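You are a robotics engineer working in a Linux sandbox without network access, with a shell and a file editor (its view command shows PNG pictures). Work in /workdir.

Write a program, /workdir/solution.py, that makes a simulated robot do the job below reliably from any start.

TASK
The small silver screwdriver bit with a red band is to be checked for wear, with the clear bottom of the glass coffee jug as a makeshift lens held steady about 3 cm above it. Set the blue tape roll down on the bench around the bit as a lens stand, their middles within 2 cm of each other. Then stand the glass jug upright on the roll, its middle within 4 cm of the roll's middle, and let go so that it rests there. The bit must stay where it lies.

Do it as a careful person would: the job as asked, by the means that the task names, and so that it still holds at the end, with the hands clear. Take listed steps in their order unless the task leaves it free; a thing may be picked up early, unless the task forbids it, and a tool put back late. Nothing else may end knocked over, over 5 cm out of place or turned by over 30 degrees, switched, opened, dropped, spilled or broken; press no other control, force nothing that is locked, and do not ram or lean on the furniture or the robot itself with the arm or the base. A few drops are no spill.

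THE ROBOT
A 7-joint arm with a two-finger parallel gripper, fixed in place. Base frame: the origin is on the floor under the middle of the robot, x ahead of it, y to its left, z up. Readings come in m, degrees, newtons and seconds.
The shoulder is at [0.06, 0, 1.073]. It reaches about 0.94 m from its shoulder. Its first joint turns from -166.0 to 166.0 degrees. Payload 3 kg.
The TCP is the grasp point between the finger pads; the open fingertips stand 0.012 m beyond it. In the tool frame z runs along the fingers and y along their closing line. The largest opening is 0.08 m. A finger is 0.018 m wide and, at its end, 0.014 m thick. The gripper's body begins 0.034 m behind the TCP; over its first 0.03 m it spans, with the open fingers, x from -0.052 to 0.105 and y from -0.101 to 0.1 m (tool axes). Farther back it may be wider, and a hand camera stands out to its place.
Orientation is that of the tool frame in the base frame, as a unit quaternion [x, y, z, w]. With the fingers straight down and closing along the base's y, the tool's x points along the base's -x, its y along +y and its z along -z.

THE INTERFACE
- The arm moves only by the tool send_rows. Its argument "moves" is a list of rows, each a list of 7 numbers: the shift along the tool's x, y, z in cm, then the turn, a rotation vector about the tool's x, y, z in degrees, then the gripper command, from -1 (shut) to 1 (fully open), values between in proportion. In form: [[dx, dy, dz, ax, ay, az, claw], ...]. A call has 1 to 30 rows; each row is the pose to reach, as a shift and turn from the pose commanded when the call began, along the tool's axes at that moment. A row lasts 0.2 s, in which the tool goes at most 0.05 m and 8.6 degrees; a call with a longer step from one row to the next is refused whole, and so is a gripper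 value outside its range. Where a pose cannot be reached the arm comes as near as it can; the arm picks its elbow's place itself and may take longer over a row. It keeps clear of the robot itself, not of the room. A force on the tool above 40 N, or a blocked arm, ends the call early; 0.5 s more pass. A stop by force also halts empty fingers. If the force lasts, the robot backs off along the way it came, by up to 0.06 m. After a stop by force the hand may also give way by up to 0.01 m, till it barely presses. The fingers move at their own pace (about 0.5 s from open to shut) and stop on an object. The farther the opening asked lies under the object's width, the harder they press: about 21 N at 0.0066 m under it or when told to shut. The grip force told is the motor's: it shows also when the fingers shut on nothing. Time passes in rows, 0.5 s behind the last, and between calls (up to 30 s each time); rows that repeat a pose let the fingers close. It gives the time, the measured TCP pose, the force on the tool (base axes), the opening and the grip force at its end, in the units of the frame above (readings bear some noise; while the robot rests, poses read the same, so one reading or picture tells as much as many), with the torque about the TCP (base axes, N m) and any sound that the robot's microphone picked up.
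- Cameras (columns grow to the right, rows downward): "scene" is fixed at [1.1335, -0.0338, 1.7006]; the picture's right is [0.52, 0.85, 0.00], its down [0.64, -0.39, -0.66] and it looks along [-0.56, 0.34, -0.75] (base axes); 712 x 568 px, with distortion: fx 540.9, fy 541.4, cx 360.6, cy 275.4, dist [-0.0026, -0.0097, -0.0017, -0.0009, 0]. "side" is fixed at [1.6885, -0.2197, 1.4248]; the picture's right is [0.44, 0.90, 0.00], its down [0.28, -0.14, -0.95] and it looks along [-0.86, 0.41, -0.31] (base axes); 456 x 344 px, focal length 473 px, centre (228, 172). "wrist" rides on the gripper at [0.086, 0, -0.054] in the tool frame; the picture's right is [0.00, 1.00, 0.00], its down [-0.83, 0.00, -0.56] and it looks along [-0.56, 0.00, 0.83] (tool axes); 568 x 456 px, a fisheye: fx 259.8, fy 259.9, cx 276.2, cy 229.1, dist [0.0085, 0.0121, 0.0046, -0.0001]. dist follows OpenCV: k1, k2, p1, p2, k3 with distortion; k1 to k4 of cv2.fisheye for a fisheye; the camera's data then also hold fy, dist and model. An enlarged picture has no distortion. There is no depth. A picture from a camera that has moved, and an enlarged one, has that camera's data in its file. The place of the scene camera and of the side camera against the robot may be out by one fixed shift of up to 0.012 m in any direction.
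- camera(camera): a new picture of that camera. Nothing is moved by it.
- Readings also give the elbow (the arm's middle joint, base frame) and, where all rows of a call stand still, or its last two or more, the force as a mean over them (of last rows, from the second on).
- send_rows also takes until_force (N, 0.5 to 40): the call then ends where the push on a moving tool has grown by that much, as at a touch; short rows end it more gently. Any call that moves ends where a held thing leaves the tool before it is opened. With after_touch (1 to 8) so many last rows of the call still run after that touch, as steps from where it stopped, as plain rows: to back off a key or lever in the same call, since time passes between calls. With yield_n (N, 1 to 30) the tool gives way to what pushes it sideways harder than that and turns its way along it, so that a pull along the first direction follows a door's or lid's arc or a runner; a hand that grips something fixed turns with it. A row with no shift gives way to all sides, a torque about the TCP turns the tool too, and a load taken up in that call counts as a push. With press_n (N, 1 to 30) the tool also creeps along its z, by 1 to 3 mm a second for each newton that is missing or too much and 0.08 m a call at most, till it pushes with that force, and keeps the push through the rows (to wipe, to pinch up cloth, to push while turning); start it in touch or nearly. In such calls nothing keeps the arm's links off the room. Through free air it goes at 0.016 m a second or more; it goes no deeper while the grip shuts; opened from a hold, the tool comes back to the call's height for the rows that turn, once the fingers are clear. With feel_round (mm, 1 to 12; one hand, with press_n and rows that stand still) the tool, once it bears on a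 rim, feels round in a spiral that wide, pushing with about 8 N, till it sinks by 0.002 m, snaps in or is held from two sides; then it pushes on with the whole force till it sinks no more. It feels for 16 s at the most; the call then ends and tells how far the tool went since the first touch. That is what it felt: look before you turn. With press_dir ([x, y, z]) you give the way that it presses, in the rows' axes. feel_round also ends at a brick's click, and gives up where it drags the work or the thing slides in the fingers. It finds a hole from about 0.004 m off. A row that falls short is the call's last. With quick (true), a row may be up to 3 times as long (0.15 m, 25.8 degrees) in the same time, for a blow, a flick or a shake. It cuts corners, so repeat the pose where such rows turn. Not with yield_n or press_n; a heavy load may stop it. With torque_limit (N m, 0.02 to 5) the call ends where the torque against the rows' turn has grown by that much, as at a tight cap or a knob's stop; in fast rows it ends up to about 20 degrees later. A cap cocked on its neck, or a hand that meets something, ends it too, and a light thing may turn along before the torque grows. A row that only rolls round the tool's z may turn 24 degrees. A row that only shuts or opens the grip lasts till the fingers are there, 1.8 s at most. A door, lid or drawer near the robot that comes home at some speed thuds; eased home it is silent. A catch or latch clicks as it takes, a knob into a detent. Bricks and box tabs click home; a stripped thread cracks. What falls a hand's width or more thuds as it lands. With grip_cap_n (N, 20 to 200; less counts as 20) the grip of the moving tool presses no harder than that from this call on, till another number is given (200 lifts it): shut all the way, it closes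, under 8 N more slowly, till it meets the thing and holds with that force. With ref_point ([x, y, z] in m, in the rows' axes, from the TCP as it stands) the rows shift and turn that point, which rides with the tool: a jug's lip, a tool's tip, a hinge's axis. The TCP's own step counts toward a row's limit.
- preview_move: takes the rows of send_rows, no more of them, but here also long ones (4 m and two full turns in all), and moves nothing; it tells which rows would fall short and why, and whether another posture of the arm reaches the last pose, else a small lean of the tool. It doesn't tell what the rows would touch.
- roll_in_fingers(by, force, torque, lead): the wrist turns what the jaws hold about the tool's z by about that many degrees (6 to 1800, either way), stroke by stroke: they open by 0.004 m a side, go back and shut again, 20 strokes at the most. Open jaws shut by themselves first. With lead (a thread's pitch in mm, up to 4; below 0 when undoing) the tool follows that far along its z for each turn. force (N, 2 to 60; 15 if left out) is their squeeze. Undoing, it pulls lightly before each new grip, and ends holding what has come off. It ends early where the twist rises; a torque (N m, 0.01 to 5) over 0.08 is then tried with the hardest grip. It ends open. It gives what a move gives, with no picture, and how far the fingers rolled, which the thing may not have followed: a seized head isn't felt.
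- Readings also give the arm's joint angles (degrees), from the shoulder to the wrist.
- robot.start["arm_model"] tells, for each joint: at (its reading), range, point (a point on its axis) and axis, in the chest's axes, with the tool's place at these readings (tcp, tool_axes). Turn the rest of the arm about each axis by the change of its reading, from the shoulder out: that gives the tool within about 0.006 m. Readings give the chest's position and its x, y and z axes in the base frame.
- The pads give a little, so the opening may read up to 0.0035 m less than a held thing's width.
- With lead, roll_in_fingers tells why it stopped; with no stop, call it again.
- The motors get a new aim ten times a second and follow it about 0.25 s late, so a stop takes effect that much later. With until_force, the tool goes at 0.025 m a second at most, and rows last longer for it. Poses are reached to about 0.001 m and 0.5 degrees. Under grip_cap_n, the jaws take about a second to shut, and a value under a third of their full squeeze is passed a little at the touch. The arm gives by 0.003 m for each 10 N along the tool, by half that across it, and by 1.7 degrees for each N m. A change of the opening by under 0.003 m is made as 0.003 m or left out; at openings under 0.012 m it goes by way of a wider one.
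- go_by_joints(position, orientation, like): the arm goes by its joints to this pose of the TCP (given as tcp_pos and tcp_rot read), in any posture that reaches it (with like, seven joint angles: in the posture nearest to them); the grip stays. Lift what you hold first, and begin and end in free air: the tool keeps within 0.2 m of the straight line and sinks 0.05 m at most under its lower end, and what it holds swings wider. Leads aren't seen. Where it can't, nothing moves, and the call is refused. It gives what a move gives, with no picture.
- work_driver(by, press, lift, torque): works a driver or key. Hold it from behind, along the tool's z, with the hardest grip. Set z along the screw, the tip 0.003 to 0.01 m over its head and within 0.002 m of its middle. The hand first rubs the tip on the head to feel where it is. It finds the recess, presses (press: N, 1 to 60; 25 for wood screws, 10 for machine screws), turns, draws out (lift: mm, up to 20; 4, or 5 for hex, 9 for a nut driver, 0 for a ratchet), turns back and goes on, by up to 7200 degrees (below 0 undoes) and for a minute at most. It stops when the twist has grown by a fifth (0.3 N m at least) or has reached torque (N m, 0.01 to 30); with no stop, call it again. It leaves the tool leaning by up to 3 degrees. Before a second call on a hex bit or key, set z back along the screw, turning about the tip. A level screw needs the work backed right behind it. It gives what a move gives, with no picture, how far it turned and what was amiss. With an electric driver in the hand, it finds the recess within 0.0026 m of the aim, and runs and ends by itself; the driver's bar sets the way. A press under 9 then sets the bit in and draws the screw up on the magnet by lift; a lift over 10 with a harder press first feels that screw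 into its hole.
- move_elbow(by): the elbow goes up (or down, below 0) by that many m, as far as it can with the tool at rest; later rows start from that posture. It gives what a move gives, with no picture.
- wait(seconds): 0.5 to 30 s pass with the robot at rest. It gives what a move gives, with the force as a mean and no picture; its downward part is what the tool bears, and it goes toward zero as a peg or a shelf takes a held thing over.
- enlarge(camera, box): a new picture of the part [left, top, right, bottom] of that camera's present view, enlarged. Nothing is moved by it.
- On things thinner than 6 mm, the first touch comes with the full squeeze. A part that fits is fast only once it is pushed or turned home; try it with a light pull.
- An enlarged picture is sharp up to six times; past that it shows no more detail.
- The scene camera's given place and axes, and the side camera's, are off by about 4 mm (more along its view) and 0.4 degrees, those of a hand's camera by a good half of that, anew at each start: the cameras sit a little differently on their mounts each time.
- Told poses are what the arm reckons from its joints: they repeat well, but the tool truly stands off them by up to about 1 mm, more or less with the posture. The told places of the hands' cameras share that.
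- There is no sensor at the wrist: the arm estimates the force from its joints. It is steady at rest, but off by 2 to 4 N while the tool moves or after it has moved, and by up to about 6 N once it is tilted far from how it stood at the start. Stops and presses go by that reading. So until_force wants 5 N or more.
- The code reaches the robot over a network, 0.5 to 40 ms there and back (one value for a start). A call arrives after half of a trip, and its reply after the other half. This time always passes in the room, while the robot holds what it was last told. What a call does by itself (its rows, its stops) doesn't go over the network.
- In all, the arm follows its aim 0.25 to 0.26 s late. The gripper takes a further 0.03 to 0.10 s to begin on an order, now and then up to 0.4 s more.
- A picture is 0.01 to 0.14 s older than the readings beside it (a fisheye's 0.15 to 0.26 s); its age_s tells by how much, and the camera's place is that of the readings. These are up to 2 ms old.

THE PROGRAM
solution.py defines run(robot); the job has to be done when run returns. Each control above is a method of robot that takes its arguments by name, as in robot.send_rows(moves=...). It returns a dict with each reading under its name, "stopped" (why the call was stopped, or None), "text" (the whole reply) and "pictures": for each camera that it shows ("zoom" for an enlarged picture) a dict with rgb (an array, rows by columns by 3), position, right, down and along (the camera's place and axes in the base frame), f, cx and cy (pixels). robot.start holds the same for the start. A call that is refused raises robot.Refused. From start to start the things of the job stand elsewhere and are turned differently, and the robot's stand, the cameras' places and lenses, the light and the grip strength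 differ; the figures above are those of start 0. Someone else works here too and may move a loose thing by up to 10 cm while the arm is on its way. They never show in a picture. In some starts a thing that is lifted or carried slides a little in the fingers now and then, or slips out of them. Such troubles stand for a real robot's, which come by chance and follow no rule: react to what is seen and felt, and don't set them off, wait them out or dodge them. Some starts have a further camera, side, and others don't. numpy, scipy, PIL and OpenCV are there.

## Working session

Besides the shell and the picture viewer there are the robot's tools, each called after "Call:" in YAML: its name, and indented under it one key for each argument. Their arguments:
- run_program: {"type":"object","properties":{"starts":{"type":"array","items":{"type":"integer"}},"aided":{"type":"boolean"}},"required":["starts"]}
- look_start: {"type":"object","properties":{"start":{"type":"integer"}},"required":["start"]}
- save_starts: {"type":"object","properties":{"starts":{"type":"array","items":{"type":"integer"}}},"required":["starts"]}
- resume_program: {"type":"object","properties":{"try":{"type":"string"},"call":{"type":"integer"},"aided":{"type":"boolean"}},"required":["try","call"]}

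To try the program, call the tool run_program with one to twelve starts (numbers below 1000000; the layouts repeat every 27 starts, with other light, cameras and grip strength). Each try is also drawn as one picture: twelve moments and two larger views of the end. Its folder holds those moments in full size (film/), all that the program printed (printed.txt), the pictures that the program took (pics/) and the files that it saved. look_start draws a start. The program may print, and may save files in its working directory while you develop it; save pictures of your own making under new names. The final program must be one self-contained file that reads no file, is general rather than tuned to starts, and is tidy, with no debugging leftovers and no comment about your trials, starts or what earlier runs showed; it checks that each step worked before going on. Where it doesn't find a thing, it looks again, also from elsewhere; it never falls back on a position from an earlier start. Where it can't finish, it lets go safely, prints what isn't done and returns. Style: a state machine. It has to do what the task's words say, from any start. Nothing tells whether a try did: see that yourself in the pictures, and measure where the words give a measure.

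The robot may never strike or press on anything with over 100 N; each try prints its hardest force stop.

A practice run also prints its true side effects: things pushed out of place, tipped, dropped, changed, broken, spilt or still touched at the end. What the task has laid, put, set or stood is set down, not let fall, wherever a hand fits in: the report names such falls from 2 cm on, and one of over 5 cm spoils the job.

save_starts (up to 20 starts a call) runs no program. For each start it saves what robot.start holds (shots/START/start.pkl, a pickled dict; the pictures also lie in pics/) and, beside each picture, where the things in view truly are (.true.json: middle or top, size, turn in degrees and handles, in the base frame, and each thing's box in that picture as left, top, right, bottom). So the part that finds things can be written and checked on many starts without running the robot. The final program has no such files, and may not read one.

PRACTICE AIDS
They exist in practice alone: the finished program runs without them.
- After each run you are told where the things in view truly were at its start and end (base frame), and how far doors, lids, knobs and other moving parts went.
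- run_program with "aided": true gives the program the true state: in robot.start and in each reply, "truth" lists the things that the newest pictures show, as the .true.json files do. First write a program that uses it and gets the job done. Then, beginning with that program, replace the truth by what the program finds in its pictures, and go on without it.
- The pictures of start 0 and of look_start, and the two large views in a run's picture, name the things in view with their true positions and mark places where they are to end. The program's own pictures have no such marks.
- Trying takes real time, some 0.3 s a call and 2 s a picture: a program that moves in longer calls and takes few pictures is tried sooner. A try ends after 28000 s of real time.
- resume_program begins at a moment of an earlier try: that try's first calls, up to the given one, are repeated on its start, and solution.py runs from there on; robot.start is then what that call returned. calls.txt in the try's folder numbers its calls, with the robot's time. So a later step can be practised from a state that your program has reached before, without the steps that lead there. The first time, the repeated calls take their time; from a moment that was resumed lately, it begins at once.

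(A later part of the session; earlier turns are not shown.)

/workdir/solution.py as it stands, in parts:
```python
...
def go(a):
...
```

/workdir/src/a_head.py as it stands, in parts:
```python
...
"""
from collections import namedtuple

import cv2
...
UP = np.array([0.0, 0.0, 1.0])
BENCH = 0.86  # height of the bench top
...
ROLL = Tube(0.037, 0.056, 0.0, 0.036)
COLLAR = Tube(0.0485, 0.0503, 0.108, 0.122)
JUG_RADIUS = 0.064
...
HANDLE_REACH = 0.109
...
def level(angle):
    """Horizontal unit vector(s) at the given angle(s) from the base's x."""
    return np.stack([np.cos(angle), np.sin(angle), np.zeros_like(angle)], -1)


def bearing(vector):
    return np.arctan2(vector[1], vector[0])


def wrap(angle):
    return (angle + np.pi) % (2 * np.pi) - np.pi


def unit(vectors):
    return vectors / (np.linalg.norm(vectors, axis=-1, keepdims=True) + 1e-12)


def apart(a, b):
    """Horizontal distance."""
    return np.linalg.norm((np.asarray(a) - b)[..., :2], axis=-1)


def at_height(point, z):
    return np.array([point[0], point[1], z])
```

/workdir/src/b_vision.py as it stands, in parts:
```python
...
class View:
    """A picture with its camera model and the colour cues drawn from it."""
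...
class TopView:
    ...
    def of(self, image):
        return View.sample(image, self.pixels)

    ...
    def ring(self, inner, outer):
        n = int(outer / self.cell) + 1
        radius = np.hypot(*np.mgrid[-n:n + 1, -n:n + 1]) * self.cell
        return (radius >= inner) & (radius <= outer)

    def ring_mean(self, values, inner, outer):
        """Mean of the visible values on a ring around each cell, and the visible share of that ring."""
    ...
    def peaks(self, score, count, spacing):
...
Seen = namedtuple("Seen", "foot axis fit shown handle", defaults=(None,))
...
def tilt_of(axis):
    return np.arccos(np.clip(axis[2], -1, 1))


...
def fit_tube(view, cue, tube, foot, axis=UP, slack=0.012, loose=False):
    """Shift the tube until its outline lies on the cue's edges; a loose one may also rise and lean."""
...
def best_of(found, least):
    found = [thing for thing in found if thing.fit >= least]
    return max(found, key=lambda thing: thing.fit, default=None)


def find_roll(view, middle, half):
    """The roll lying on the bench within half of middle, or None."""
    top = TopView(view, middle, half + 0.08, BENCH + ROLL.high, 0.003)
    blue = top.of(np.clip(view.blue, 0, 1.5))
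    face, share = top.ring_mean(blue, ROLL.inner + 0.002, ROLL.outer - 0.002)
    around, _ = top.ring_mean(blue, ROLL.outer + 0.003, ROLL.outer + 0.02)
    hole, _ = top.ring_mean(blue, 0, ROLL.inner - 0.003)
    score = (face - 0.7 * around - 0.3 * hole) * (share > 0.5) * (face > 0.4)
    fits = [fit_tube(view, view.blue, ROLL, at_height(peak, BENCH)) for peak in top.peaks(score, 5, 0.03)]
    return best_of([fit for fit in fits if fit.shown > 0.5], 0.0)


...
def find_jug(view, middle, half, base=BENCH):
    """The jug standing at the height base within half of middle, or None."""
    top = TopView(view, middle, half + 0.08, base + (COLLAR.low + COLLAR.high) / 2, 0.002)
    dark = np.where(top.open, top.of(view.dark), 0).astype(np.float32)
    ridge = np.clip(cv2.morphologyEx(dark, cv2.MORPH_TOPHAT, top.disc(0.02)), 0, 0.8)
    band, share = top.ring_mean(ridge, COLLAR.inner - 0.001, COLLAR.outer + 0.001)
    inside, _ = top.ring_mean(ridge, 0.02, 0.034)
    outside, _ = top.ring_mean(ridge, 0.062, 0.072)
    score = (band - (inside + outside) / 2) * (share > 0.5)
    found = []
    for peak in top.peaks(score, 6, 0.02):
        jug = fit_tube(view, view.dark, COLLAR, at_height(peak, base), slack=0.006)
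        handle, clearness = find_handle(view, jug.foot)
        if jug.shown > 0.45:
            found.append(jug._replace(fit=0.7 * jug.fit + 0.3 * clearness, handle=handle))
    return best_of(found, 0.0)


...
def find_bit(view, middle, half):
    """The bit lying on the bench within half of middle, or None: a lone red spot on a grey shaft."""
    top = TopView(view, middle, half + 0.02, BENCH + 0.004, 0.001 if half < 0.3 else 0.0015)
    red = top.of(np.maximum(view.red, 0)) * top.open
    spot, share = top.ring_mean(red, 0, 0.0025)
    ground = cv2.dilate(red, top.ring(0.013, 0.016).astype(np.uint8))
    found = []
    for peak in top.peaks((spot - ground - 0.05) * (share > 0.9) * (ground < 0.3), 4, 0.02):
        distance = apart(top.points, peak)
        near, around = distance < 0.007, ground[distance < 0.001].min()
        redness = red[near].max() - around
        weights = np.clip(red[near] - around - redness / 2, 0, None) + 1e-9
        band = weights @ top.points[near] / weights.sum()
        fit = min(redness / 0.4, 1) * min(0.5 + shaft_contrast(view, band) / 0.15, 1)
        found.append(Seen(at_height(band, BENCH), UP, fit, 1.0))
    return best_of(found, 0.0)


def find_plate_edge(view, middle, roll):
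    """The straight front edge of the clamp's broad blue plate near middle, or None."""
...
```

View /workdir/tmp/m.png

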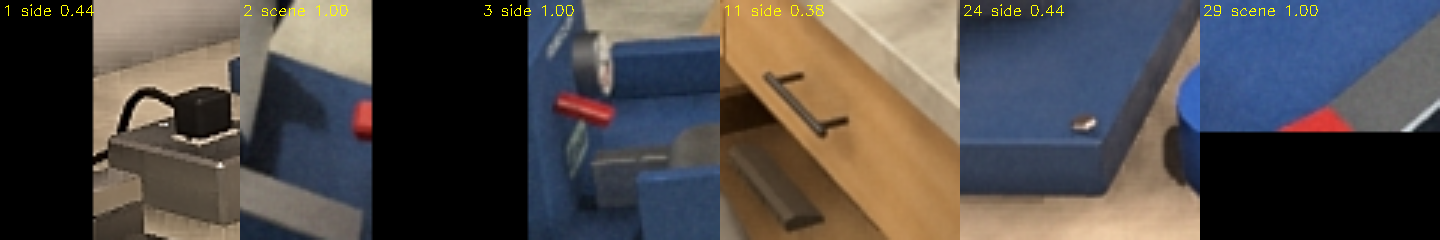

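```bash
cd /workdir && cp solution.py tmp/explore.py && python3 - <<'EOF'
import re
s=open('src/b_vision.py').read()
s=s.replace("""    return best_of([fit for fit in fits if fit.shown > 0.5], 0.0)""","""    return best_of([fit for fit in fits if fit.shown > 0.5], 0.65)""")
s=s.replace("""handle=handle))
    return best_of(found, 0.0)""","""handle=handle))
    return best_of(found, 0.68)""")
s=s.replace("""    ground = cv2.dilate(red, top.ring(0.013, 0.016).astype(np.uint8))
    found = []
    for peak in top.peaks((spot - ground - 0.05) * (share > 0.9) * (ground < 0.3), 4, 0.02):
""","""    ground = cv2.dilate(red, top.ring(0.013, 0.016).astype(np.uint8))
    blue_ground, _ = top.ring_mean(top.of(view.blue) > 0.4, 0.007, 0.016)
    on_bench = (share > 0.9) & (ground < 0.3) & (blue_ground < 0.35)
    found = []
    for peak in top.peaks((spot - ground - 0.05) * on_bench, 4, 0.02):
""")
s=s.replace("""        found.append(Seen(at_height(band, BENCH), UP, fit, 1.0))
    return best_of(found, 0.0)""","""        found.append(Seen(at_height(band, BENCH), UP, fit, 1.0))
    return best_of(found, 0.55)""")
open('src/b_vision.py','w').write(s)
s=open('src/a_head.py').read()
s=s.replace("from collections import namedtuple\n","from collections import Counter, namedtuple\nfrom itertools import product\n")
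open('src/a_head.py','w').write(s)
EOF
cat > src/c_arm.py <<'EOF'

# ---------------------------------------------------------------------------- moving

SHOULDER = np.array([0.06, 0.0, 1.073])
WRIST_BACK, WRIST_ASIDE = 0.207, 0.088  # the wrist's centre, from the TCP
WRIST_REACH = 0.70  # from the shoulder, with the elbow still a little bent
FULL_OPENING = 0.08
TRAVEL = BENCH + 0.21  # the fingers pass over everything within reach at this height
TOUCH_FORCE = 7


class Trouble(Exception):
    """A step did not work."""


def outward(point):
    """The heading from the shoulder to the point."""
    return bearing(point - SHOULDER)


def tool_axes(heading, tilt):
    """Fingers down, their tips leaning towards the heading by tilt, the camera on the near side."""
    x = -np.cos(tilt) * level(heading) - np.sin(tilt) * UP
    z = np.sin(tilt) * level(heading) - np.cos(tilt) * UP
    return np.column_stack([x, np.cross(z, x), z])


def in_reach(tcp, axes):
    wrist = tcp - WRIST_BACK * axes[:, 2] - SHOULDER
    along = wrist @ axes[:, 2]
    return np.hypot(along, np.linalg.norm(wrist - along * axes[:, 2]) - WRIST_ASIDE) <= WRIST_REACH


def drawn_in(tcp, axes):
    """The place, moved towards the shoulder as far as it takes to reach it."""
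    while not in_reach(tcp, axes):
        tcp = tcp - 0.005 * level(outward(tcp))
    return tcp


class Arm:
    """Straight moves of the tool, the jaws and the cameras."""

    def __init__(self, robot):
        self.robot = robot
        self.opening = FULL_OPENING
        self.read(robot.start)

    def read(self, reply):
        self.tcp = np.array(reply["tcp_pos"], float)
        self.axes = Rotation.from_quat(reply["tcp_rot"]).as_matrix()
        self.width = reply["width"]

    def to_tool(self, point):
        return (point - self.tcp) @ self.axes

    def to_base(self, point):
        return self.tcp + self.axes @ point

    def view(self, camera="wrist", reply=None):
        picture = (reply or self.robot.camera(camera=camera))["pictures"][camera]
        return View(picture, (self.tcp, self.axes, self.width) if camera == "wrist" else None)

    def send(self, motions, **options):
        """Run the rows with the present opening; gives the reason if they were stopped."""
        claw = 2 * self.opening / FULL_OPENING - 1
        reply = self.robot.send_rows(moves=[[*map(float, motion), claw] for motion in motions], **options)
        self.read(reply)
        return reply["stopped"]

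    def jaws(self, opening):
        self.opening = opening
        self.send(np.zeros((3, 6)))

    def move(self, tcp, axes=None, step=0.03):
        """Go straight to the pose, starting and ending gently; step is the mean length of a row."""
        shift = self.to_tool(tcp)
        turn = np.zeros(3) if axes is None else Rotation.from_matrix(self.axes.T @ axes).as_rotvec(degrees=True)
        count = int(np.clip(np.ceil(max(np.linalg.norm(shift) / step, np.linalg.norm(turn) / 5)), 2, 30))
        if np.linalg.norm(shift) > 0.03 * count or np.linalg.norm(turn) > 5 * count:
            self.move((self.tcp + tcp) / 2, self.axes @ Rotation.from_rotvec(turn / 2, degrees=True).as_matrix())
            return self.move(tcp, axes, step)
        shares = (1 - np.cos(np.pi * np.arange(1, count + 1) / count)) / 2
        stopped = self.send(shares[:, None] * np.r_[100 * shift, turn])
        if np.linalg.norm(self.tcp - tcp) > 0.008:
            raise Trouble(f"the arm did not arrive ({stopped})")

    def lower(self, z, step):
        """Go straight down to the height, or until something is touched; tells whether it was."""
        shift = self.to_tool(at_height(self.tcp, z))
        count = int(np.clip(np.ceil(np.linalg.norm(shift) / step), 1, 30))
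        shares = np.arange(1, count + 1) / count
        return self.send(shares[:, None] * np.r_[100 * shift, 0, 0, 0], until_force=TOUCH_FORCE) is not None

    def rise(self, height):
        """Go straight up, and a little towards the shoulder where the reach calls for it."""
        self.move(drawn_in(self.tcp + UP * height, self.axes))

    def travel(self, tcp, axes):
        """Go to the pose by way of the travelling height."""
        if self.tcp[2] < TRAVEL - 0.005:
            self.rise(TRAVEL - self.tcp[2])
        if tcp[2] < TRAVEL:
            self.move(drawn_in(at_height(tcp, TRAVEL), axes), axes)
        self.move(tcp, axes)

    def look_down_on(self, spot, veer=0.0, z=TRAVEL):
        """The hand camera's view from above the spot; veer turns the hand to see it from aside."""
        axes = tool_axes(outward(spot) + veer, np.radians(10))
        self.opening = FULL_OPENING
        self.travel(drawn_in(at_height(spot, z), axes), axes)
        return self.view()

EOF
cat > src/d_job.py <<'EOF'

# ---------------------------------------------------------------------------- handling

# How a thing is seen and handled. wall: radius of the pinched wall; grip, hover: the TCP's
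# height over the foot; widths: what the jaws read on that wall; carry: height of the foot
# over the bench on the way; berth: distance from the goal at which the way is checked.
Kind = namedtuple("Kind", "name cue tube radius wall grip hover opening widths most_tilt carry berth")
TAPE_ROLL = Kind("tape roll", "blue", ROLL, radius=ROLL.outer, wall=0.0465, grip=0.021, hover=0.065,
                 opening=0.048, widths=(0.014, 0.028), most_tilt=20, carry=0.035, berth=0.095)
GLASS_JUG = Kind("glass jug", "dark", COLLAR, radius=JUG_RADIUS, wall=0.0485, grip=0.119, hover=0.17,
                 opening=0.042, widths=(0.0015, 0.014), most_tilt=36, carry=0.018, berth=0.145)

STAND_TOP = BENCH + ROLL.high
PLATE_GAP = 0.008  # kept between a carried thing and the clamp's plate
MOST_SHIFT = 0.012  # of the roll from the bit, to keep that gap
CLEARANCE = 0.012  # of a carried thing over the stand
MOST_SAG, MOST_LEAN = 0.006, np.radians(5)  # in the fingers, before the thing is gripped anew

# One thing to be taken elsewhere: the tool's axes, and the way from the thing's middle to the fingers.
Errand = namedtuple("Errand", "kind thing goal axes side")


def plan_errand(kind, thing, goal, heading, spread, side_cost):
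    """The most upright pinch on the thing's wall that the arm reaches at both ends of the way."""
    options = []
    for veer, sign, tilt in product(range(-spread, spread + 1, 5), (1, -1), range(0, kind.most_tilt + 1, 2)):
        axes = tool_axes(heading + np.radians(veer), np.radians(tilt))
        side = sign * axes[:, 1]
        cost = tilt + 0.15 * abs(veer) + side_cost(side)
        places = [foot + side * kind.wall + UP * z for foot in (thing.foot, goal) for z in (kind.grip, kind.hover)]
        if np.isfinite(cost) and all(in_reach(place, axes) for place in places):
            options.append((cost, Errand(kind, thing, goal, axes, side)))
    if not options:
        raise Trouble(f"the {kind.name} is out of reach")
    return min(options, key=lambda option: option[0])[1]


def fit_loosely(view, kind, foot, axis, drops=(0.0,)):
    """The best fit of a thing that may lean, or be lower than expected by one of the drops."""
    cue = getattr(view, kind.cue)
    fits = [fit_tube(view, cue, kind.tube, foot - UP * drop, axis, loose=True) for drop in drops]
    return max(fits, key=lambda seen: seen.fit * (seen.shown > 0.3))


def upright_foot(kind, seen, base):
    """Where the thing's foot is if it stands upright at the height base."""
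    return at_height(seen.foot + seen.axis * (kind.tube.low + kind.tube.high) / 2, base)


class Load:
    """A thing in the fingers. Its sliding is measured against the picture taken on gripping it."""

    def __init__(self, arm, kind, seen, base):
        self.arm, self.kind = arm, kind
        self.gripped = seen._replace(foot=arm.to_tool(seen.foot), axis=seen.axis @ arm.axes)
        self.rest = upright_foot(kind, seen, base)  # the last place passed where it can be put down
        self.seat = arm.to_tool(self.rest)
        self.slide, self.lean = np.zeros(3), 0.0

    @property
    def foot(self):
        return self.arm.to_base(self.seat + self.slide)

    @property
    def lowest(self):
        return self.foot[2] - self.kind.radius * np.sin(self.lean)

    @property
    def firm(self):
        return np.linalg.norm(self.slide) < MOST_SAG and self.lean < MOST_LEAN

    @property
    def held(self):
        return self.kind.widths[0] < self.arm.width < self.kind.widths[1]

    def watch(self):
        """Measure how it has slid; gives the view."""
        if not self.held:
            raise Trouble(f"the {self.kind.name} slipped out of the fingers")
        view = self.arm.view()
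        foot, axis = self.arm.to_base(self.gripped.foot), self.arm.axes @ self.gripped.axis
        seen = fit_loosely(view, self.kind, foot, axis, np.arange(0, 0.031, 0.005))
        if seen.fit < 0.7 * self.gripped.fit:
            raise Trouble(f"the {self.kind.name} is no longer seen in its place in the fingers")
        self.slide = self.arm.to_tool(seen.foot) - self.gripped.foot
        self.lean = np.arccos(np.clip(seen.axis @ axis, -1, 1))
        return view

    def bring(self, spot, z, step=0.015):
        """Bring its foot over the spot, with its lowest point at the height z."""
        self.arm.move(self.arm.tcp + at_height(spot - self.foot, z - self.lowest), step=step)

    def set_down(self, z):
        """Lower it until it bears on something at the height z; tells whether it does."""
        for _ in range(3):
            touched = self.arm.lower(self.arm.tcp[2] - (self.foot[2] - z) - 0.006, step=0.003)
            if touched and abs(self.lowest - z) < 0.004:
                return True
            self.watch()
            if abs(self.lowest - z) < 0.004:
                return True
        return False


# ---------------------------------------------------------------------------- the job

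NEAR = 0.13  # how far around its last place a thing is sought first
ALL_AROUND = 1.0
MOST_TROUBLES = 12
MOST_ERRANDS = 16


class Job:
    """The state machine: each state does one step and returns the next state."""

    def __init__(self, robot):
        self.robot = robot
        self.arm = Arm(robot)
        self.fixed_cameras = [name for name in ("scene", "side") if name in robot.start["pictures"]]
        self.bit = self.roll = self.jug = None  # where each was last seen
        self.edge = None
        self.errand = self.load = None
        self.roll_placed = self.jug_placed = False
        self.count = Counter()

    def run(self):
        state = self.survey
        while state is not None:
            try:
                state = state()
            except (Trouble, self.robot.Refused) as trouble:
                print(f"{state.__name__}: {trouble}")
                self.count["troubles"] += 1
                state = self.recover if self.count["troubles"] < MOST_TROUBLES else self.give_up

    # ---- finding things

    def sightings(self, find, last):
        """Places where the thing may be: where it last was, then what ever more views suggest."""
        if last is not None:
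            yield last
        heading = outward(self.arm.tcp)
        for swing in np.radians([0, -35, 35, -70, 70]):
            views = [self.arm.look_down_on(SHOULDER + 0.5 * level(heading + swing), z=TRAVEL + 0.12)]
            views += [self.arm.view(camera) for camera in self.fixed_cameras]
            for view in views:
                seen = find(view, SHOULDER, ALL_AROUND)
                if seen is not None and apart(seen.foot, SHOULDER) < ALL_AROUND:
                    yield seen.foot

    def locate(self, find, last, name):
        """The thing as the hand camera sees it from close above, and that view."""
        for spot in self.sightings(find, last):
            for veer in np.radians([0, 30, -30]):
                view = self.arm.look_down_on(spot, veer)
                seen = find(view, spot, NEAR)
                if seen is not None:
                    return seen, view
        self.count["troubles"] += MOST_TROUBLES // 2
        raise Trouble(f"the {name} is nowhere to be seen")

    def clear_of_plate(self, spot, radius, most=np.inf):
        if self.edge is None:
            return spot
        overlap = spot @ self.edge.normal + radius + PLATE_GAP - self.edge.offset
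        return spot - self.edge.normal * np.clip(overlap, 0, most)

    # ---- states

    def survey(self):
        """Take the rough places of the three things from the first pictures."""
        views = [self.arm.view(camera, self.robot.start) for camera in self.robot.start["pictures"]]

        def rough_place(find):
            found = [find(view, SHOULDER, ALL_AROUND) for view in views]
            found = [seen for seen in found if seen is not None and apart(seen.foot, SHOULDER) < ALL_AROUND]
            return max(found, key=lambda seen: seen.fit * seen.shown).foot if found else None

        self.bit, self.roll, self.jug = map(rough_place, (find_bit, find_roll, find_jug))
        return self.inspect_bit

    def inspect_bit(self):
        """Look at the bit, at the room around it and at whether the roll surrounds it."""
        bit, view = self.locate(find_bit, self.bit, "bit")
        self.bit = bit.foot
        roll = find_roll(view, self.bit, NEAR)
        if roll is not None:
            self.roll = roll.foot
        for veer in np.radians([30, -30]):
            self.edge = self.edge or find_plate_edge(view, self.bit, self.roll)
            if self.edge is None:
                view = self.arm.look_down_on(self.bit, veer)
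        self.roll_placed = roll is not None and apart(roll.foot, self.bit) < 0.016
        return self.aim_at_jug if self.roll_placed else self.aim_at_roll

    def aim_at_roll(self):
        """Plan to pinch the roll on the side away from the jug, the hand parallel to the plate's edge."""
        roll, _ = self.locate(find_roll, self.roll, TAPE_ROLL.name)
        self.roll = roll.foot
        goal = self.clear_of_plate(self.bit, ROLL.outer, MOST_SHIFT)
        heading = outward(goal) if self.edge is None else bearing(self.edge.normal)
        to_jug = unit(goal - roll.foot if self.jug is None else self.jug - goal)
        self.errand = plan_errand(TAPE_ROLL, roll, goal, heading, 30, lambda side: 10 * np.sign(side @ to_jug))
        return self.grip

    def aim_at_jug(self):
        jug, _ = self.locate(find_jug, self.jug, GLASS_JUG.name)
        self.jug = jug.foot
        return self.plan_jug(jug, at_height(self.roll, STAND_TOP))

    def plan_jug(self, jug, goal):
        """Plan to pinch the jug's rim between its handle and its spout."""
        def side_cost(side):
            from_handle = np.degrees(abs(wrap(bearing(side) - jug.handle)))
            return 0.1 * abs(from_handle - 75) if 45 <= from_handle <= 130 else np.inf

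        self.errand = plan_errand(GLASS_JUG, jug, goal, outward(jug.foot), 60, side_cost)
        return self.grip

    def grip(self):
        """Come down astride the wall, making sure that the thing is still there, and pinch it."""
        kind, thing, _, axes, side = self.errand
        arm, foot = self.arm, thing.foot
        self.count["errands"] += 1
        if self.count["errands"] > MOST_ERRANDS:
            return self.give_up
        arm.opening = kind.opening
        arm.travel(foot + side * kind.wall + UP * kind.hover, axes)
        view = arm.view()
        seen = fit_tube(view, getattr(view, kind.cue), kind.tube, foot, slack=0.015)
        if seen.fit < 0.6 or apart(seen.foot, foot) > 0.02:
            raise Trouble(f"the {kind.name} is not where it was")
        foot = seen.foot
        arm.move(foot + side * kind.wall + UP * kind.hover, axes)
        depth = foot[2] + kind.grip
        if arm.lower(depth, step=0.005) and arm.lower(depth, step=0.005):
            arm.rise(0.002)
        if arm.tcp[2] > depth + 0.007:
            raise Trouble(f"the fingers met something beside the {kind.name}")
        arm.jaws(0.0)
        seen = fit_loosely(arm.view(), kind, foot, UP, (-0.006, 0.0, 0.006))
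        load = Load(arm, kind, seen, foot[2])
        if not load.held or seen.fit < 0.5 or apart(load.foot, foot) > 0.015:
            raise Trouble(f"the fingers have not got the wall of the {kind.name}")
        self.load = load
        return self.carry

    def carry(self):
        """Carry the load low and clear of the plate up to the goal's berth, watching it on the way."""
        load, (kind, _, goal, _, _) = self.load, self.errand
        start = load.rest
        low = max(BENCH + kind.carry, start[2] + CLEARANCE)
        high = max(low, goal[2] + CLEARANCE)
        load.bring(start, low, step=0.008)
        self.watch_firm()
        if start[2] < STAND_TOP and apart(start, goal) > kind.berth:
            corner = self.clear_of_plate(start, kind.radius)
            if apart(corner, start) > 0.02:
                load.bring(corner, low)
            halt = self.halt_before(goal, corner)
            load.bring(halt, low)
            load.rest = halt
            if high > low:
                self.watch_firm()
                load.bring(halt, high, step=0.008)
            self.watch_firm()
        load.bring(goal, high)
        return self.set_down

    def halt_before(self, goal, start):
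        """The last place on the straight way at which the load could be put down clear of the goal."""
        kind, thing = self.errand.kind, self.errand.thing
        tip = np.zeros(3) if thing.handle is None else level(thing.handle) * HANDLE_REACH
        halt = start
        for spot in np.linspace(start, self.clear_of_plate(at_height(goal, BENCH), kind.radius), 60):
            if apart(spot, goal) < kind.berth or apart(spot + tip, goal) < ROLL.outer + 0.025:
                break
            halt = spot
        return halt

    def watch_firm(self):
        self.load.watch()
        if not self.load.firm:
            raise Trouble(f"the {self.load.kind.name} has slid in the fingers")

    def set_down(self):
        """Centre the load over the goal, lower it until it rests there and let go."""
        load, goal = self.load, self.errand.goal
        load.watch()
        if apart(load.foot, goal) > 0.002:
            load.bring(goal, max(load.lowest, goal[2] + CLEARANCE))
        if not load.set_down(goal[2]):
            raise Trouble(f"the {load.kind.name} does not come to rest at its goal")
        self.let_go()
        return self.inspect_stack if self.errand.kind is GLASS_JUG else self.inspect_bit

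    def inspect_stack(self):
        """With the hand well above it, see whether the jug stands upright and centred on the roll."""
        for veer in np.radians([0, 30]):
            view = self.arm.look_down_on(self.roll, veer, z=TRAVEL + 0.06)
            jug = find_jug(view, self.roll, 0.06, base=STAND_TOP)
            if jug is not None:
                break
        else:
            return self.inspect_bit
        roll = find_roll(view, self.roll, 0.04)
        if roll is not None:
            self.roll = roll.foot
        self.jug_placed = apart(jug.foot, self.roll) < 0.015
        if not self.jug_placed:
            return self.plan_jug(jug, at_height(self.roll, STAND_TOP))
        return self.finish

    def recover(self):
        """Free the hand, then look at how things stand."""
        self.free_hand()
        return self.inspect_stack if self.errand and self.errand.kind is GLASS_JUG else self.inspect_bit

    def finish(self):
        print("Done: the roll surrounds the bit, and the jug stands on the roll.")

    def give_up(self):
        try:
            self.free_hand()
        except (Trouble, self.robot.Refused) as trouble:
            print(f"give_up: {trouble}")
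        if not self.roll_placed:
            print("Not done: the tape roll is not around the bit.")
        if not self.jug_placed:
            print("Not done: the jug does not stand on the roll.")

    # ---- letting go

    def free_hand(self):
        """Put a load down at its last resting place, open the fingers and take them out of the way."""
        load = self.load
        if load is not None and load.held:
            if apart(load.foot, load.rest) > 0.02:
                load.bring(load.foot, max(load.lowest, self.errand.goal[2] + CLEARANCE))
                load.bring(load.rest, load.lowest)
            depth = self.arm.tcp[2] - (self.arm.to_base(load.seat)[2] - load.rest[2]) - 0.004
            self.arm.lower(depth, step=0.003)
        if self.errand is not None and self.arm.tcp[2] < TRAVEL - 0.005:
            self.let_go()

    def let_go(self):
        kind = self.errand.kind
        if self.load is not None:
            place = at_height(self.load.foot, BENCH)
            if kind is TAPE_ROLL:
                self.roll = place
            else:
                self.jug = place
        self.arm.jaws(kind.opening)
        self.load = None
        self.arm.rise(kind.hover - kind.grip)


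def run(robot):
    Job(robot).run()
EOF
cat > tmp/dev.py <<'EOF'


# ======================= dev hooks =======================
import pickle as _pk, sys as _sys, traceback as _tb
_LOG=[]; _T={}
def _truth(r):
    for x in r.get('truth') or []:
        if x['name']=="painter's tape roll": _T['roll']=np.array(x['centre'])-[0,0,.018]; _T['rt']=x['tilt']
        if x['name']=='coffee jug':
            y=np.radians(x['yaw']); _T['jug']=np.array(x['centre'])-.0225*level(y)-[0,0,.066]; _T['jt']=x['tilt']; _T['yaw']=y
        if x['name']=='driver bit': _T['bit']=np.array(x['centre'])
def _mm(v): return '['+' '.join('%.0f'%(1000*a) for a in v)+']'
def _ts():
    z=np.array([0,0,BENCH])
    return ' '.join(k+_mm(_T[k]-z)+(' t%d'%_T[k[0]+'t'] if _T.get(k[0]+'t') else '') for k in('roll','jug','bit') if k in _T)
class _Proxy:
    def __init__(s,r): s._r=r; s.start=r.start; s.Refused=r.Refused; s.n=0; _truth(r.start); _LOG.append(('start',r.start))
    def __getattr__(s,name):
        def f(**k):
            r=getattr(s._r,name)(**k); _truth(r); s.n+=1
            tag='/'.join(fr.name for fr in _tb.extract_stack()[:-1] if fr.name not in('run','send','f','g','w','<module>','view','<listcomp>') and fr.filename==_tb.extract_stack()[-1].filename)
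            _LOG.append((tag,r))
            if 'tcp_pos' in r:
                extra=[l for l in r['text'].split('\n') if 'sound' in l or 'hear' in l or 'thud' in l]
                print('  #%d %5.1f %-32s tcp%s w%.1f F%s %s | %s %s'%(s.n,r['clock'],tag[-32:],_mm(np.array(r['tcp_pos'])-[0,0,BENCH]),r['width']*1000,np.round(r['wrist_force']).astype(int),(r['stopped'] or '')[:60],_ts(),extra or ''))
            else: print('  #%d pic %s %s'%(s.n,k,tag))
            return r
        return f
def _err(seen,key):
    if seen is None: return 'None'
    return 'err%s fit %.2f sh %.2f tilt %.1f'%(_mm(seen.foot-_T[key]) if key in _T else _mm(seen.foot),seen.fit,seen.shown,np.degrees(tilt_of(seen.axis)))+(' herr %.0f'%np.degrees(wrap(seen.handle-_T.get('yaw',0))) if seen.handle is not None else '')
def _hook(name,show):
    o=globals()[name]
    def g(*a,**k):
        r=o(*a,**k); t=show(r,*a,**k)
        if t: print('     ',name,t)
        return r
    globals()[name]=g
for _k in('roll','jug','bit'): _hook('find_'+_k,lambda r,*a,_k=_k,**k:_err(r,_k))
_hook('find_plate_edge',lambda r,v,m,*a:'None' if r is None else '%.1f deg gap %.1f'%(np.degrees(bearing(r.normal)),1000*(r.offset-m@r.normal)))
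_hook('fit_loosely',lambda r,v,kind,*a:_err(r,'roll' if kind is TAPE_ROLL else 'jug'))
_hook('fit_tube',lambda r,v,c,tube,*a,**k:_err(r,'roll' if tube is ROLL else 'jug') if _sys._getframe(2).f_code.co_name in('grip','hover') else None)
_hook('plan_errand',lambda r,*a:'tilt %.0f heading %.0f side %.0f handle %s'%(np.degrees(tilt_of(-r.axes[:,2])),np.degrees(wrap(bearing(-r.axes[:,0])-outward(r.thing.foot))),np.degrees(bearing(r.side)),None if r.thing.handle is None else round(np.degrees(r.thing.handle))))
_ow=Load.watch
def w(s):
    v=_ow(s); print('      slide',_mm(s.arm.axes@s.slide),'lean %.1f'%np.degrees(s.lean),'foot err',_mm(s.foot-_T.get('roll' if s.kind is TAPE_ROLL else 'jug',0))); return v
Load.watch=w
def run(robot):
    p=_Proxy(robot)
    try: Job(p).run()
    finally:
        _pk.dump(_LOG,open('log.pkl','wb'))
        if 'bit' in _T: print('END',_ts(),'roll-bit %.1f jug-roll %.1f'%(1000*apart(_T['roll'],_T['bit']),1000*apart(_T['jug'],_T['roll'])))
EOF
cat > tmp/build.sh <<'EOF'
#!/bin/bash
cd /workdir
cat src/a_head.py src/b_vision.py src/c_arm.py src/d_job.py > tmp/vis.py
if [ "$1" = dev ]; then cat tmp/vis.py tmp/dev.py > solution.py; else cp tmp/vis.py solution.py; fi
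python3 -c "import solution" && rm -rf __pycache__ && wc -l solution.py
EOF
chmod +x tmp/build.sh; tmp/build.sh dev; tail -c 200 src/b_vision.py | cat -A | tail -3
```

```text
895 solution.py
    return Edge(normals[row], middle @ normals[row] + depth - top.cell / 2)$
$
$
```

Call:
run_program:
  starts: [0,1,3,15]
  aided: true

```text
start 0: the program ran to its end; ended at 216 s after 182 calls; force stops 0; side effects: none; picture: runs/005_start0/film.png
truly, at the start (base frame, m): painter's tape roll middle [0.601, 0.499, 0.878], turned -11.0 degrees; gluing bench top top [0.714, 0.332, 0.86], turned -45.0 degrees; coffee jug middle [0.893, 0.161, 0.926], turned 159.0 degrees; driver bit middle [0.741, 0.383, 0.863], turned 135.0 degrees; short shelf middle [0.198, 0.834, 0.888], turned -45.0 degrees
truly, at the end (base frame, m): painter's tape roll middle [0.731, 0.377, 0.878], turned -12.0 degrees; gluing bench top top [0.714, 0.332, 0.86], turned -45.0 degrees; coffee jug middle [0.813, 0.263, 0.926], turned 157.0 degrees; driver bit middle [0.741, 0.383, 0.863], turned 135.0 degrees; frame clamp ram middle [0.829, 0.578, 0.911], slid to -0.0 (shut 0.0, open 0.035)
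truly, parts that move: frame clamp ram slides from 0 (shut) to 35 (open) mm: -0 at the start, -0 to -0 on the way, -0 at the end; frame clamp air valve turns from -25 (shut) to 25 (open) degrees: -25 at the start, -25 to -25 on the way, -25 at the end; gluing bench middle drawer slides from 0 (shut) to 360 (open) mm: 0 at the start, 0 to 0 on the way, 0 at the end; edge bander lever turns from 0 (shut) to 60 (open) degrees: 0 at the start, 0 to 0 on the way, 0 at the end; gluing bench left drawer slides from 0 (shut) to 360 (open) mm: 0 at the start, 0 to 0 on the way, 0 at the end; gluing bench right drawer slides from 0 (shut) to 360 (open) mm: 0 at the start, 0 to 0 on the way, 0 at the end
  tcp[801 218 171] w42.0 F[-2 -1  2]  | roll[731 377 0] jug[834 254 0] bit[741 383 3] 
  #165 pic {'camera': 'wrist'} grip
      fit_tube err[0 1 -0] fit 0.40 sh 0.87 tilt 0.0
grip: the glass jug is not where it was
  #166 196.6 recover/free_hand/let_go/jaws    tcp[801 218 170] w42.0 F[-2 -1  1]  | roll[731 377 0] jug[834 254 0] bit[741 383 3] 
  #167 197.6 cover/free_hand/let_go/rise/move tcp[786 213 221] w42.0 F[-1  0  0]  | roll[731 377 0] jug[834 254 0] bit[741 383 3] 
  #168 201.1 t_stack/look_down_on/travel/move tcp[732 378 270] w80.1 F[-1  0 -1]  | roll[731 377 0] jug[834 254 0] bit[741 383 3] 
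  #169 pic {'camera': 'wrist'} inspect_stack/look_down_on
      find_jug None
  #170 203.0 t_stack/look_down_on/travel/move tcp[732 376 270] w80.1 F[-2  1 -1]  | roll[731 377 0] jug[834 254 0] bit[741 383 3] 
  #171 pic {'camera': 'wrist'} inspect_stack/look_down_on
      find_jug None
  #172 204.8 /locate/look_down_on/travel/move tcp[740 383 210] w80.1 F[-2  0 -1]  | roll[731 377 0] jug[834 254 0] bit[741 383 3] 
  #173 pic {'camera': 'wrist'} inspect_bit/locate/look_down_on
      find_bit err[-1 -1 -3] fit 1.00 sh 1.00 tilt 0.0
      find_roll err[1 -2 0] fit 0.95 sh 1.00 tilt 0.0
  #174 206.8 /locate/look_down_on/travel/move tcp[814 247 209] w80.1 F[-2  0  0]  | roll[731 377 0] jug[834 254 0] bit[741 383 3] 
  #175 pic {'camera': 'wrist'} aim_at_jug/locate/look_down_on
      find_jug None
  #176 208.7 /locate/look_down_on/travel/move tcp[810 246 211] w80.1 F[-2  1  0]  | roll[731 377 0] jug[834 254 0] bit[741 383 3] 
  #177 pic {'camera': 'wrist'} aim_at_jug/locate/look_down_on
      find_jug err[1 1 -0] fit 0.75 sh 1.00 tilt 0.0 herr -1
      plan_errand tilt 4 heading -50 side -122 handle 156
  #178 212.9 grip/travel/move                 tcp[794 209 210] w42.0 F[-2  1 -1]  | roll[731 377 0] jug[834 254 0] bit[741 383 3] 
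  #179 213.8 grip/travel/move                 tcp[809 215 170] w42.0 F[-1  1  1]  | roll[731 377 0] jug[834 254 0] bit[741 383 3] 
  #180 pic {'camera': 'wrist'} grip
      fit_tube err[0 -1 -0] fit 0.56 sh 0.88 tilt 0.0
grip: the glass jug is not where it was
  #181 215.0 give_up/free_hand/let_go/jaws    tcp[809 215 170] w42.0 F[0 1 0]  | roll[731 377 0] jug[834 254 0] bit[741 383 3] 
  #182 216.1 ve_up/free_hand/let_go/rise/move tcp[789 209 221] w42.0 F[-1  0  0]  | roll[731 377 0] jug[834 254 0] bit[741 383 3] 
Not done: the jug does not stand on the roll.
END roll[731 377 0] jug[834 254 0] bit[741 383 3] roll-bit 11.7 jug-roll 160.1

start 1: the program ran to its end; ended at 130 s after 105 calls; force stops 0; side effects: none; picture: runs/005_start1/film.png
truly, at the start (base frame, m): painter's tape roll middle [0.522, 0.472, 0.878], turned 55.0 degrees; gluing bench top top [0.679, 0.297, 0.86], turned -45.0 degrees; coffee jug middle [0.856, 0.09, 0.926], turned -135.0 degrees; driver bit middle [0.68, 0.272, 0.863], turned 135.0 degrees
truly, at the end (base frame, m): painter's tape roll middle [0.677, 0.271, 0.878], turned 55.0 degrees; gluing bench top top [0.679, 0.297, 0.86], turned -45.0 degrees; coffee jug middle [0.661, 0.256, 0.962], turned -136.0 degrees; driver bit middle [0.68, 0.272, 0.863], turned 135.0 degrees; frame clamp ram middle [0.794, 0.543, 0.911], slid to -0.0 (shut 0.0, open 0.035); frame clamp air valve middle [0.832, 0.619, 0.976], turned to -25.0 degrees (shut -25.0, open 25.0); gluing bench middle drawer middle [0.66, 0.448, 0.718], slid to 0.0 (shut 0.0, open 0.36)
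truly, parts that move: frame clamp ram slides from 0 (shut) to 35 (open) mm: -0 at the start, -0 to -0 on the way, -0 at the end; frame clamp air valve turns from -25 (shut) to 25 (open) degrees: -25 at the start, -25 to -25 on the way, -25 at the end; gluing bench middle drawer slides from 0 (shut) to 360 (open) mm: 0 at the start, 0 to 0 on the way, 0 at the end; edge bander lever turns from 0 (shut) to 60 (open) degrees: 0 at the start, 0 to 0 on the way, 0 at the end; gluing bench left drawer slides from 0 (shut) to 360 (open) mm: 0 at the start, 0 to 0 on the way, 0 at the end; gluing bench right drawer slides from 0 (shut) to 360 (open) mm: 0 at the start, 0 to 0 on the way, 0 at the end
p[831 130 169] w41.5 F[-2  0  0]  | roll[677 271 0] jug[872 106 0] bit[680 272 3] 
  #90 114.2 grip/lower                       tcp[830 130 120] w41.5 F[0 1 2]  | roll[677 271 0] jug[872 106 0] bit[680 272 3] 
  #91 115.7 grip/jaws                        tcp[830 131 120] w5.8 F[-1  0  0]  | roll[677 271 0] jug[871 107 1] t1 bit[680 272 3] 
  #92 pic {'camera': 'wrist'} grip
      fit_loosely err[3 -2 -3] fit 0.87 sh 0.65 tilt 1.1
  #93 116.9 carry/bring/move                 tcp[831 131 137] w5.8 F[-1 -2 -5]  | roll[677 271 0] jug[872 107 19] t1 bit[680 272 3] 
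  #94 pic {'camera': 'wrist'} carry/watch_firm/watch
      fit_loosely err[4 -3 -3] fit 0.87 sh 0.65 tilt 2.1
      slide [1 -1 0] lean 0.9 foot err [2 -2 -1]
  #95 119.2 carry/bring/move                 tcp[746 202 137] w5.8 F[ 0 -2 -4]  | roll[677 271 0] jug[787 177 19] t1 bit[680 272 3] 
  #96 pic {'camera': 'wrist'} carry/watch_firm/watch
      fit_loosely err[4 -2 -3] fit 0.90 sh 0.65 tilt 1.9
      slide [1 -1 0] lean 0.7 foot err [1 -2 -1]
  #97 120.7 carry/bring/move                 tcp[746 202 168] w5.8 F[ 0  0 -6]  | roll[677 271 0] jug[787 178 50] t1 bit[680 272 3] 
  #98 pic {'camera': 'wrist'} carry/watch_firm/watch
      fit_loosely err[4 -3 -3] fit 0.89 sh 0.65 tilt 2.0
      slide [1 -1 0] lean 0.8 foot err [2 -2 -0]
  #99 123.3 carry/bring/move                 tcp[635 297 167] w5.8 F[ 2 -1 -6]  | roll[677 271 0] jug[676 272 49] t1 bit[680 272 3] 
  #100 pic {'camera': 'wrist'} set_down/watch
      fit_loosely err[4 -1 -3] fit 0.89 sh 0.65 tilt 2.3
      slide [2 -0 0] lean 0.8 foot err [2 -1 -1]
  #101 125.4 set_down/set_down/lower          tcp[634 298 155] w5.8 F[ 0  0 -2] stopped in row 7: the force on the tool changed by as much a | roll[677 271 0] jug[676 273 37] t1 bit[680 272 3] 
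  #102 126.7 set_down/let_go/jaws             tcp[634 298 156] w41.8 F[ 0  0 -1]  | roll[677 271 0] jug[677 272 36] bit[680 272 3] 
  #103 127.6 set_down/let_go/rise/move        tcp[635 297 206] w41.8 F[-1 -1  0]  | roll[677 271 0] jug[677 272 36] bit[680 272 3] 
  #104 129.5 t_stack/look_down_on/travel/move tcp[676 271 271] w80.0 F[-2  0 -2]  | roll[677 271 0] jug[677 272 36] bit[680 272 3] 
  #105 pic {'camera': 'wrist'} inspect_stack/look_down_on
      find_jug err[-1 -0 0] fit 0.77 sh 1.00 tilt 0.0 herr 2
      find_roll err[0 0 0] fit 0.74 sh 1.00 tilt 0.0
Done: the roll surrounds the bit, and the jug stands on the roll.
END roll[677 271 0] jug[677 272 36] bit[680 272 3] roll-bit 3.2 jug-roll 0.7

start 3: the program ran to its end; ended at 114 s after 96 calls; force stops 0; side effects: none; picture: runs/005_start3/film.png
truly, at the start (base frame, m): painter's tape roll middle [0.468, 0.471, 0.878], turned 102.0 degrees; gluing bench top top [0.679, 0.297, 0.86], turned -45.0 degrees; coffee jug middle [0.767, 0.223, 0.926], turned -89.0 degrees; driver bit middle [0.635, 0.398, 0.863], turned 135.0 degrees
truly, at the end (base frame, m): painter's tape roll middle [0.631, 0.397, 0.878], turned 105.0 degrees; gluing bench top top [0.679, 0.297, 0.86], turned -45.0 degrees; coffee jug middle [0.631, 0.376, 0.962], turned -83.0 degrees; driver bit middle [0.635, 0.398, 0.863], turned 135.0 degrees; frame clamp ram middle [0.794, 0.543, 0.911], slid to -0.0 (shut 0.0, open 0.035); frame clamp air valve middle [0.832, 0.619, 0.976], turned to -25.0 degrees (shut -25.0, open 25.0); edge bander plug middle [0.554, 0.737, 0.922], turned -45.0 degrees; gluing bench middle drawer middle [0.66, 0.448, 0.718], slid to 0.0 (shut 0.0, open 0.36)
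truly, parts that move: frame clamp ram slides from 0 (shut) to 35 (open) mm: -0 at the start, -0 to -0 on the way, -0 at the end; frame clamp air valve turns from -25 (shut) to 25 (open) degrees: -25 at the start, -25 to -25 on the way, -25 at the end; gluing bench middle drawer slides from 0 (shut) to 360 (open) mm: 0 at the start, 0 to 0 on the way, 0 at the end; edge bander lever turns from 0 (shut) to 60 (open) degrees: 0 at the start, 0 to 0 on the way, 0 at the end; gluing bench left drawer slides from 0 (shut) to 360 (open) mm: 0 at the start, 0 to 0 on the way, 0 at the end; gluing bench right drawer slides from 0 (shut) to 360 (open) mm: 0 at the start, 0 to 0 on the way, 0 at the end
lower                       tcp[729 270 118] w42.0 F[-2  0  1]  | roll[631 397 0] jug[769 246 0] bit[635 398 3] 
  #81  99.5 grip/jaws                        tcp[729 270 119] w6.2 F[-2  0  0]  | roll[631 397 0] jug[768 246 0] bit[635 398 3] 
  #82 pic {'camera': 'wrist'} grip
      fit_loosely err[1 0 1] fit 0.89 sh 0.62 tilt 0.3
  #83 100.8 carry/bring/move                 tcp[729 270 137] w6.2 F[-1  2 -5]  | roll[631 397 0] jug[769 247 18] bit[635 398 3] 
  #84 pic {'camera': 'wrist'} carry/watch_firm/watch
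      fit_loosely err[3 1 0] fit 0.93 sh 0.63 tilt 0.7
      slide [3 1 -1] lean 0.6 foot err [3 0 -1]
  #85 102.4 carry/bring/move                 tcp[686 312 138] w6.2 F[-1  0 -5]  | roll[631 397 0] jug[726 289 20] bit[635 398 3] 
  #86 pic {'camera': 'wrist'} carry/watch_firm/watch
      fit_loosely err[0 -1 1] fit 0.86 sh 0.63 tilt 0.3
      slide [0 -0 -0] lean 0.2 foot err [0 -1 -0]
  #87 103.9 carry/bring/move                 tcp[688 313 167] w6.2 F[ 0  3 -5]  | roll[631 397 0] jug[728 290 48] bit[635 398 3] 
  #88 pic {'camera': 'wrist'} carry/watch_firm/watch
      fit_loosely err[1 -0 1] fit 0.88 sh 0.62 tilt 0.4
      slide [1 1 -0] lean 0.4 foot err [1 -1 -0]
  #89 106.6 carry/bring/move                 tcp[588 422 167] w6.2 F[ 0  1 -4]  | roll[631 397 0] jug[629 399 48] bit[635 398 3] 
  #90 pic {'camera': 'wrist'} set_down/watch
      fit_loosely err[1 -0 1] fit 0.83 sh 0.62 tilt 0.4
      slide [1 1 -1] lean 0.6 foot err [2 -0 -1]
  #91 108.7 set_down/set_down/lower          tcp[588 422 154] w6.2 F[-1  0 -2] stopped in row 6: the force on the tool changed by as much a | roll[631 397 0] jug[628 398 36] bit[635 398 3] 
  #92 110.0 set_down/let_go/jaws             tcp[588 422 154] w42.3 F[-1  0  0]  | roll[631 397 0] jug[628 398 36] bit[635 398 3] 
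  #93 111.0 set_down/let_go/rise/move        tcp[588 422 205] w42.3 F[0 1 0]  | roll[631 397 0] jug[628 398 36] bit[635 398 3] 
  #94 111.9 ck/look_down_on/travel/rise/move tcp[588 422 211] w80.1 F[-2  3 -1]  | roll[631 397 0] jug[628 398 36] bit[635 398 3] 
  #95 113.6 t_stack/look_down_on/travel/move tcp[630 398 270] w80.1 F[ 0 -1 -2]  | roll[631 397 0] jug[628 398 36] bit[635 398 3] 
  #96 pic {'camera': 'wrist'} inspect_stack/look_down_on
      find_jug err[2 0 0] fit 0.82 sh 1.00 tilt 0.0 herr -1
      find_roll err[-0 1 0] fit 0.94 sh 1.00 tilt 0.0
Done: the roll surrounds the bit, and the jug stands on the roll.
END roll[631 397 0] jug[628 398 36] bit[635 398 3] roll-bit 4.1 jug-roll 3.0

start 15: the program ran to its end; ended at 58 s after 45 calls; force stops 0; side effects: none; picture: runs/005_start15/film.png
truly, at the start (base frame, m): painter's tape roll middle [0.085, 0.743, 0.878], turned -44.0 degrees; gluing bench top top [0.22, 0.74, 0.86], turned 0.0 degrees; coffee jug middle [0.495, 0.783, 0.926], turned 0.0 degrees; driver bit middle [0.221, 0.742, 0.863], turned -180.0 degrees
truly, at the end (base frame, m): painter's tape roll middle [0.219, 0.74, 0.878], turned -43.0 degrees; gluing bench top top [0.22, 0.74, 0.86], turned 0.0 degrees; coffee jug middle [0.236, 0.751, 0.962], turned 2.0 degrees; driver bit middle [0.221, 0.742, 0.863], turned -180.0 degrees; frame clamp ram middle [0.127, 0.995, 0.911], slid to -0.0 (shut 0.0, open 0.035); frame clamp air valve middle [0.1, 1.076, 0.976], turned to -25.0 degrees (shut -25.0, open 25.0); gluing bench middle drawer middle [0.1, 0.834, 0.718], slid to 0.0 (shut 0.0, open 0.36)
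truly, parts that move: frame clamp ram slides from 0 (shut) to 35 (open) mm: -0 at the start, -0 to -0 on the way, -0 at the end; frame clamp air valve turns from -25 (shut) to 25 (open) degrees: -25 at the start, -25 to -25 on the way, -25 at the end; gluing bench middle drawer slides from 0 (shut) to 360 (open) mm: 0 at the start, 0 to 0 on the way, 0 at the end; gluing bench right drawer slides from 0 (shut) to 360 (open) mm: 0 at the start, 0 to 0 on the way, 0 at the end
     tcp[503 746 170] w41.6 F[1 0 0]  | roll[219 740 0] jug[472 783 0] bit[221 742 3] 
  #30  42.4 grip/lower                       tcp[503 746 120] w41.6 F[0 0 2]  | roll[219 740 0] jug[472 783 0] bit[221 742 3] 
  #31  43.9 grip/jaws                        tcp[503 745 119] w6.5 F[ 1 -1  1]  | roll[219 740 0] jug[473 782 1] t2 bit[221 742 3] 
  #32 pic {'camera': 'wrist'} grip
      fit_loosely err[-1 -4 3] fit 1.00 sh 0.58 tilt 2.6
  #33  45.1 carry/bring/move                 tcp[503 746 136] w6.5 F[ 0 -2 -5]  | roll[219 740 0] jug[472 783 18] t2 bit[221 742 3] 
  #34 pic {'camera': 'wrist'} carry/watch_firm/watch
      fit_loosely err[-2 -5 4] fit 0.96 sh 0.57 tilt 2.9
      slide [-0 -0 0] lean 0.3 foot err [-2 -10 -1]
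  #35  47.6 carry/bring/move                 tcp[395 730 138] w6.5 F[ 0 -1 -3]  | roll[219 740 0] jug[364 768 20] t3 bit[221 742 3] 
  #36 pic {'camera': 'wrist'} carry/watch_firm/watch
      fit_loosely err[-2 -4 4] fit 0.97 sh 0.56 tilt 3.4
      slide [-1 1 1] lean 0.5 foot err [-2 -9 -0]
  #37  49.0 carry/bring/move                 tcp[397 729 168] w6.5 F[-1  0 -5]  | roll[219 740 0] jug[366 767 50] t3 bit[221 742 3] 
  #38 pic {'camera': 'wrist'} carry/watch_firm/watch
      fit_loosely err[-2 -4 3] fit 0.96 sh 0.58 tilt 3.4
      slide [-1 1 0] lean 0.5 foot err [-2 -9 -1]
  #39  51.6 carry/bring/move                 tcp[249 710 167] w6.5 F[ 0  1 -4]  | roll[219 740 0] jug[218 748 49] t2 bit[221 742 3] 
  #40 pic {'camera': 'wrist'} set_down/watch
      fit_loosely err[-1 -4 4] fit 0.96 sh 0.57 tilt 3.4
      slide [0 1 0] lean 0.5 foot err [-1 -9 -1]
  #41  53.8 set_down/set_down/lower          tcp[248 710 155] w6.5 F[-2  0  0] stopped in row 7: the force on the tool changed by as much a | roll[219 740 0] jug[217 748 37] t2 bit[221 742 3] 
  #42  55.1 set_down/let_go/jaws             tcp[248 710 155] w42.5 F[-1 -1  1]  | roll[219 740 0] jug[214 750 36] bit[221 742 3] 
  #43  56.0 set_down/let_go/rise/move        tcp[248 710 206] w42.5 F[1 0 0]  | roll[219 740 0] jug[214 750 36] bit[221 742 3] 
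  #44  58.3 t_stack/look_down_on/travel/move tcp[216 738 270] w79.9 F[0 0 0]  | roll[219 740 0] jug[214 750 36] bit[221 742 3] 
  #45 pic {'camera': 'wrist'} inspect_stack/look_down_on
      find_jug err[-0 -1 0] fit 0.86 sh 1.00 tilt 0.0 herr 0
      find_roll err[-3 -3 0] fit 0.89 sh 1.00 tilt 0.0
Done: the roll surrounds the bit, and the jug stands on the roll.
END roll[219 740 0] jug[214 750 36] bit[221 742 3] roll-bit 2.8 jug-roll 11.6
```

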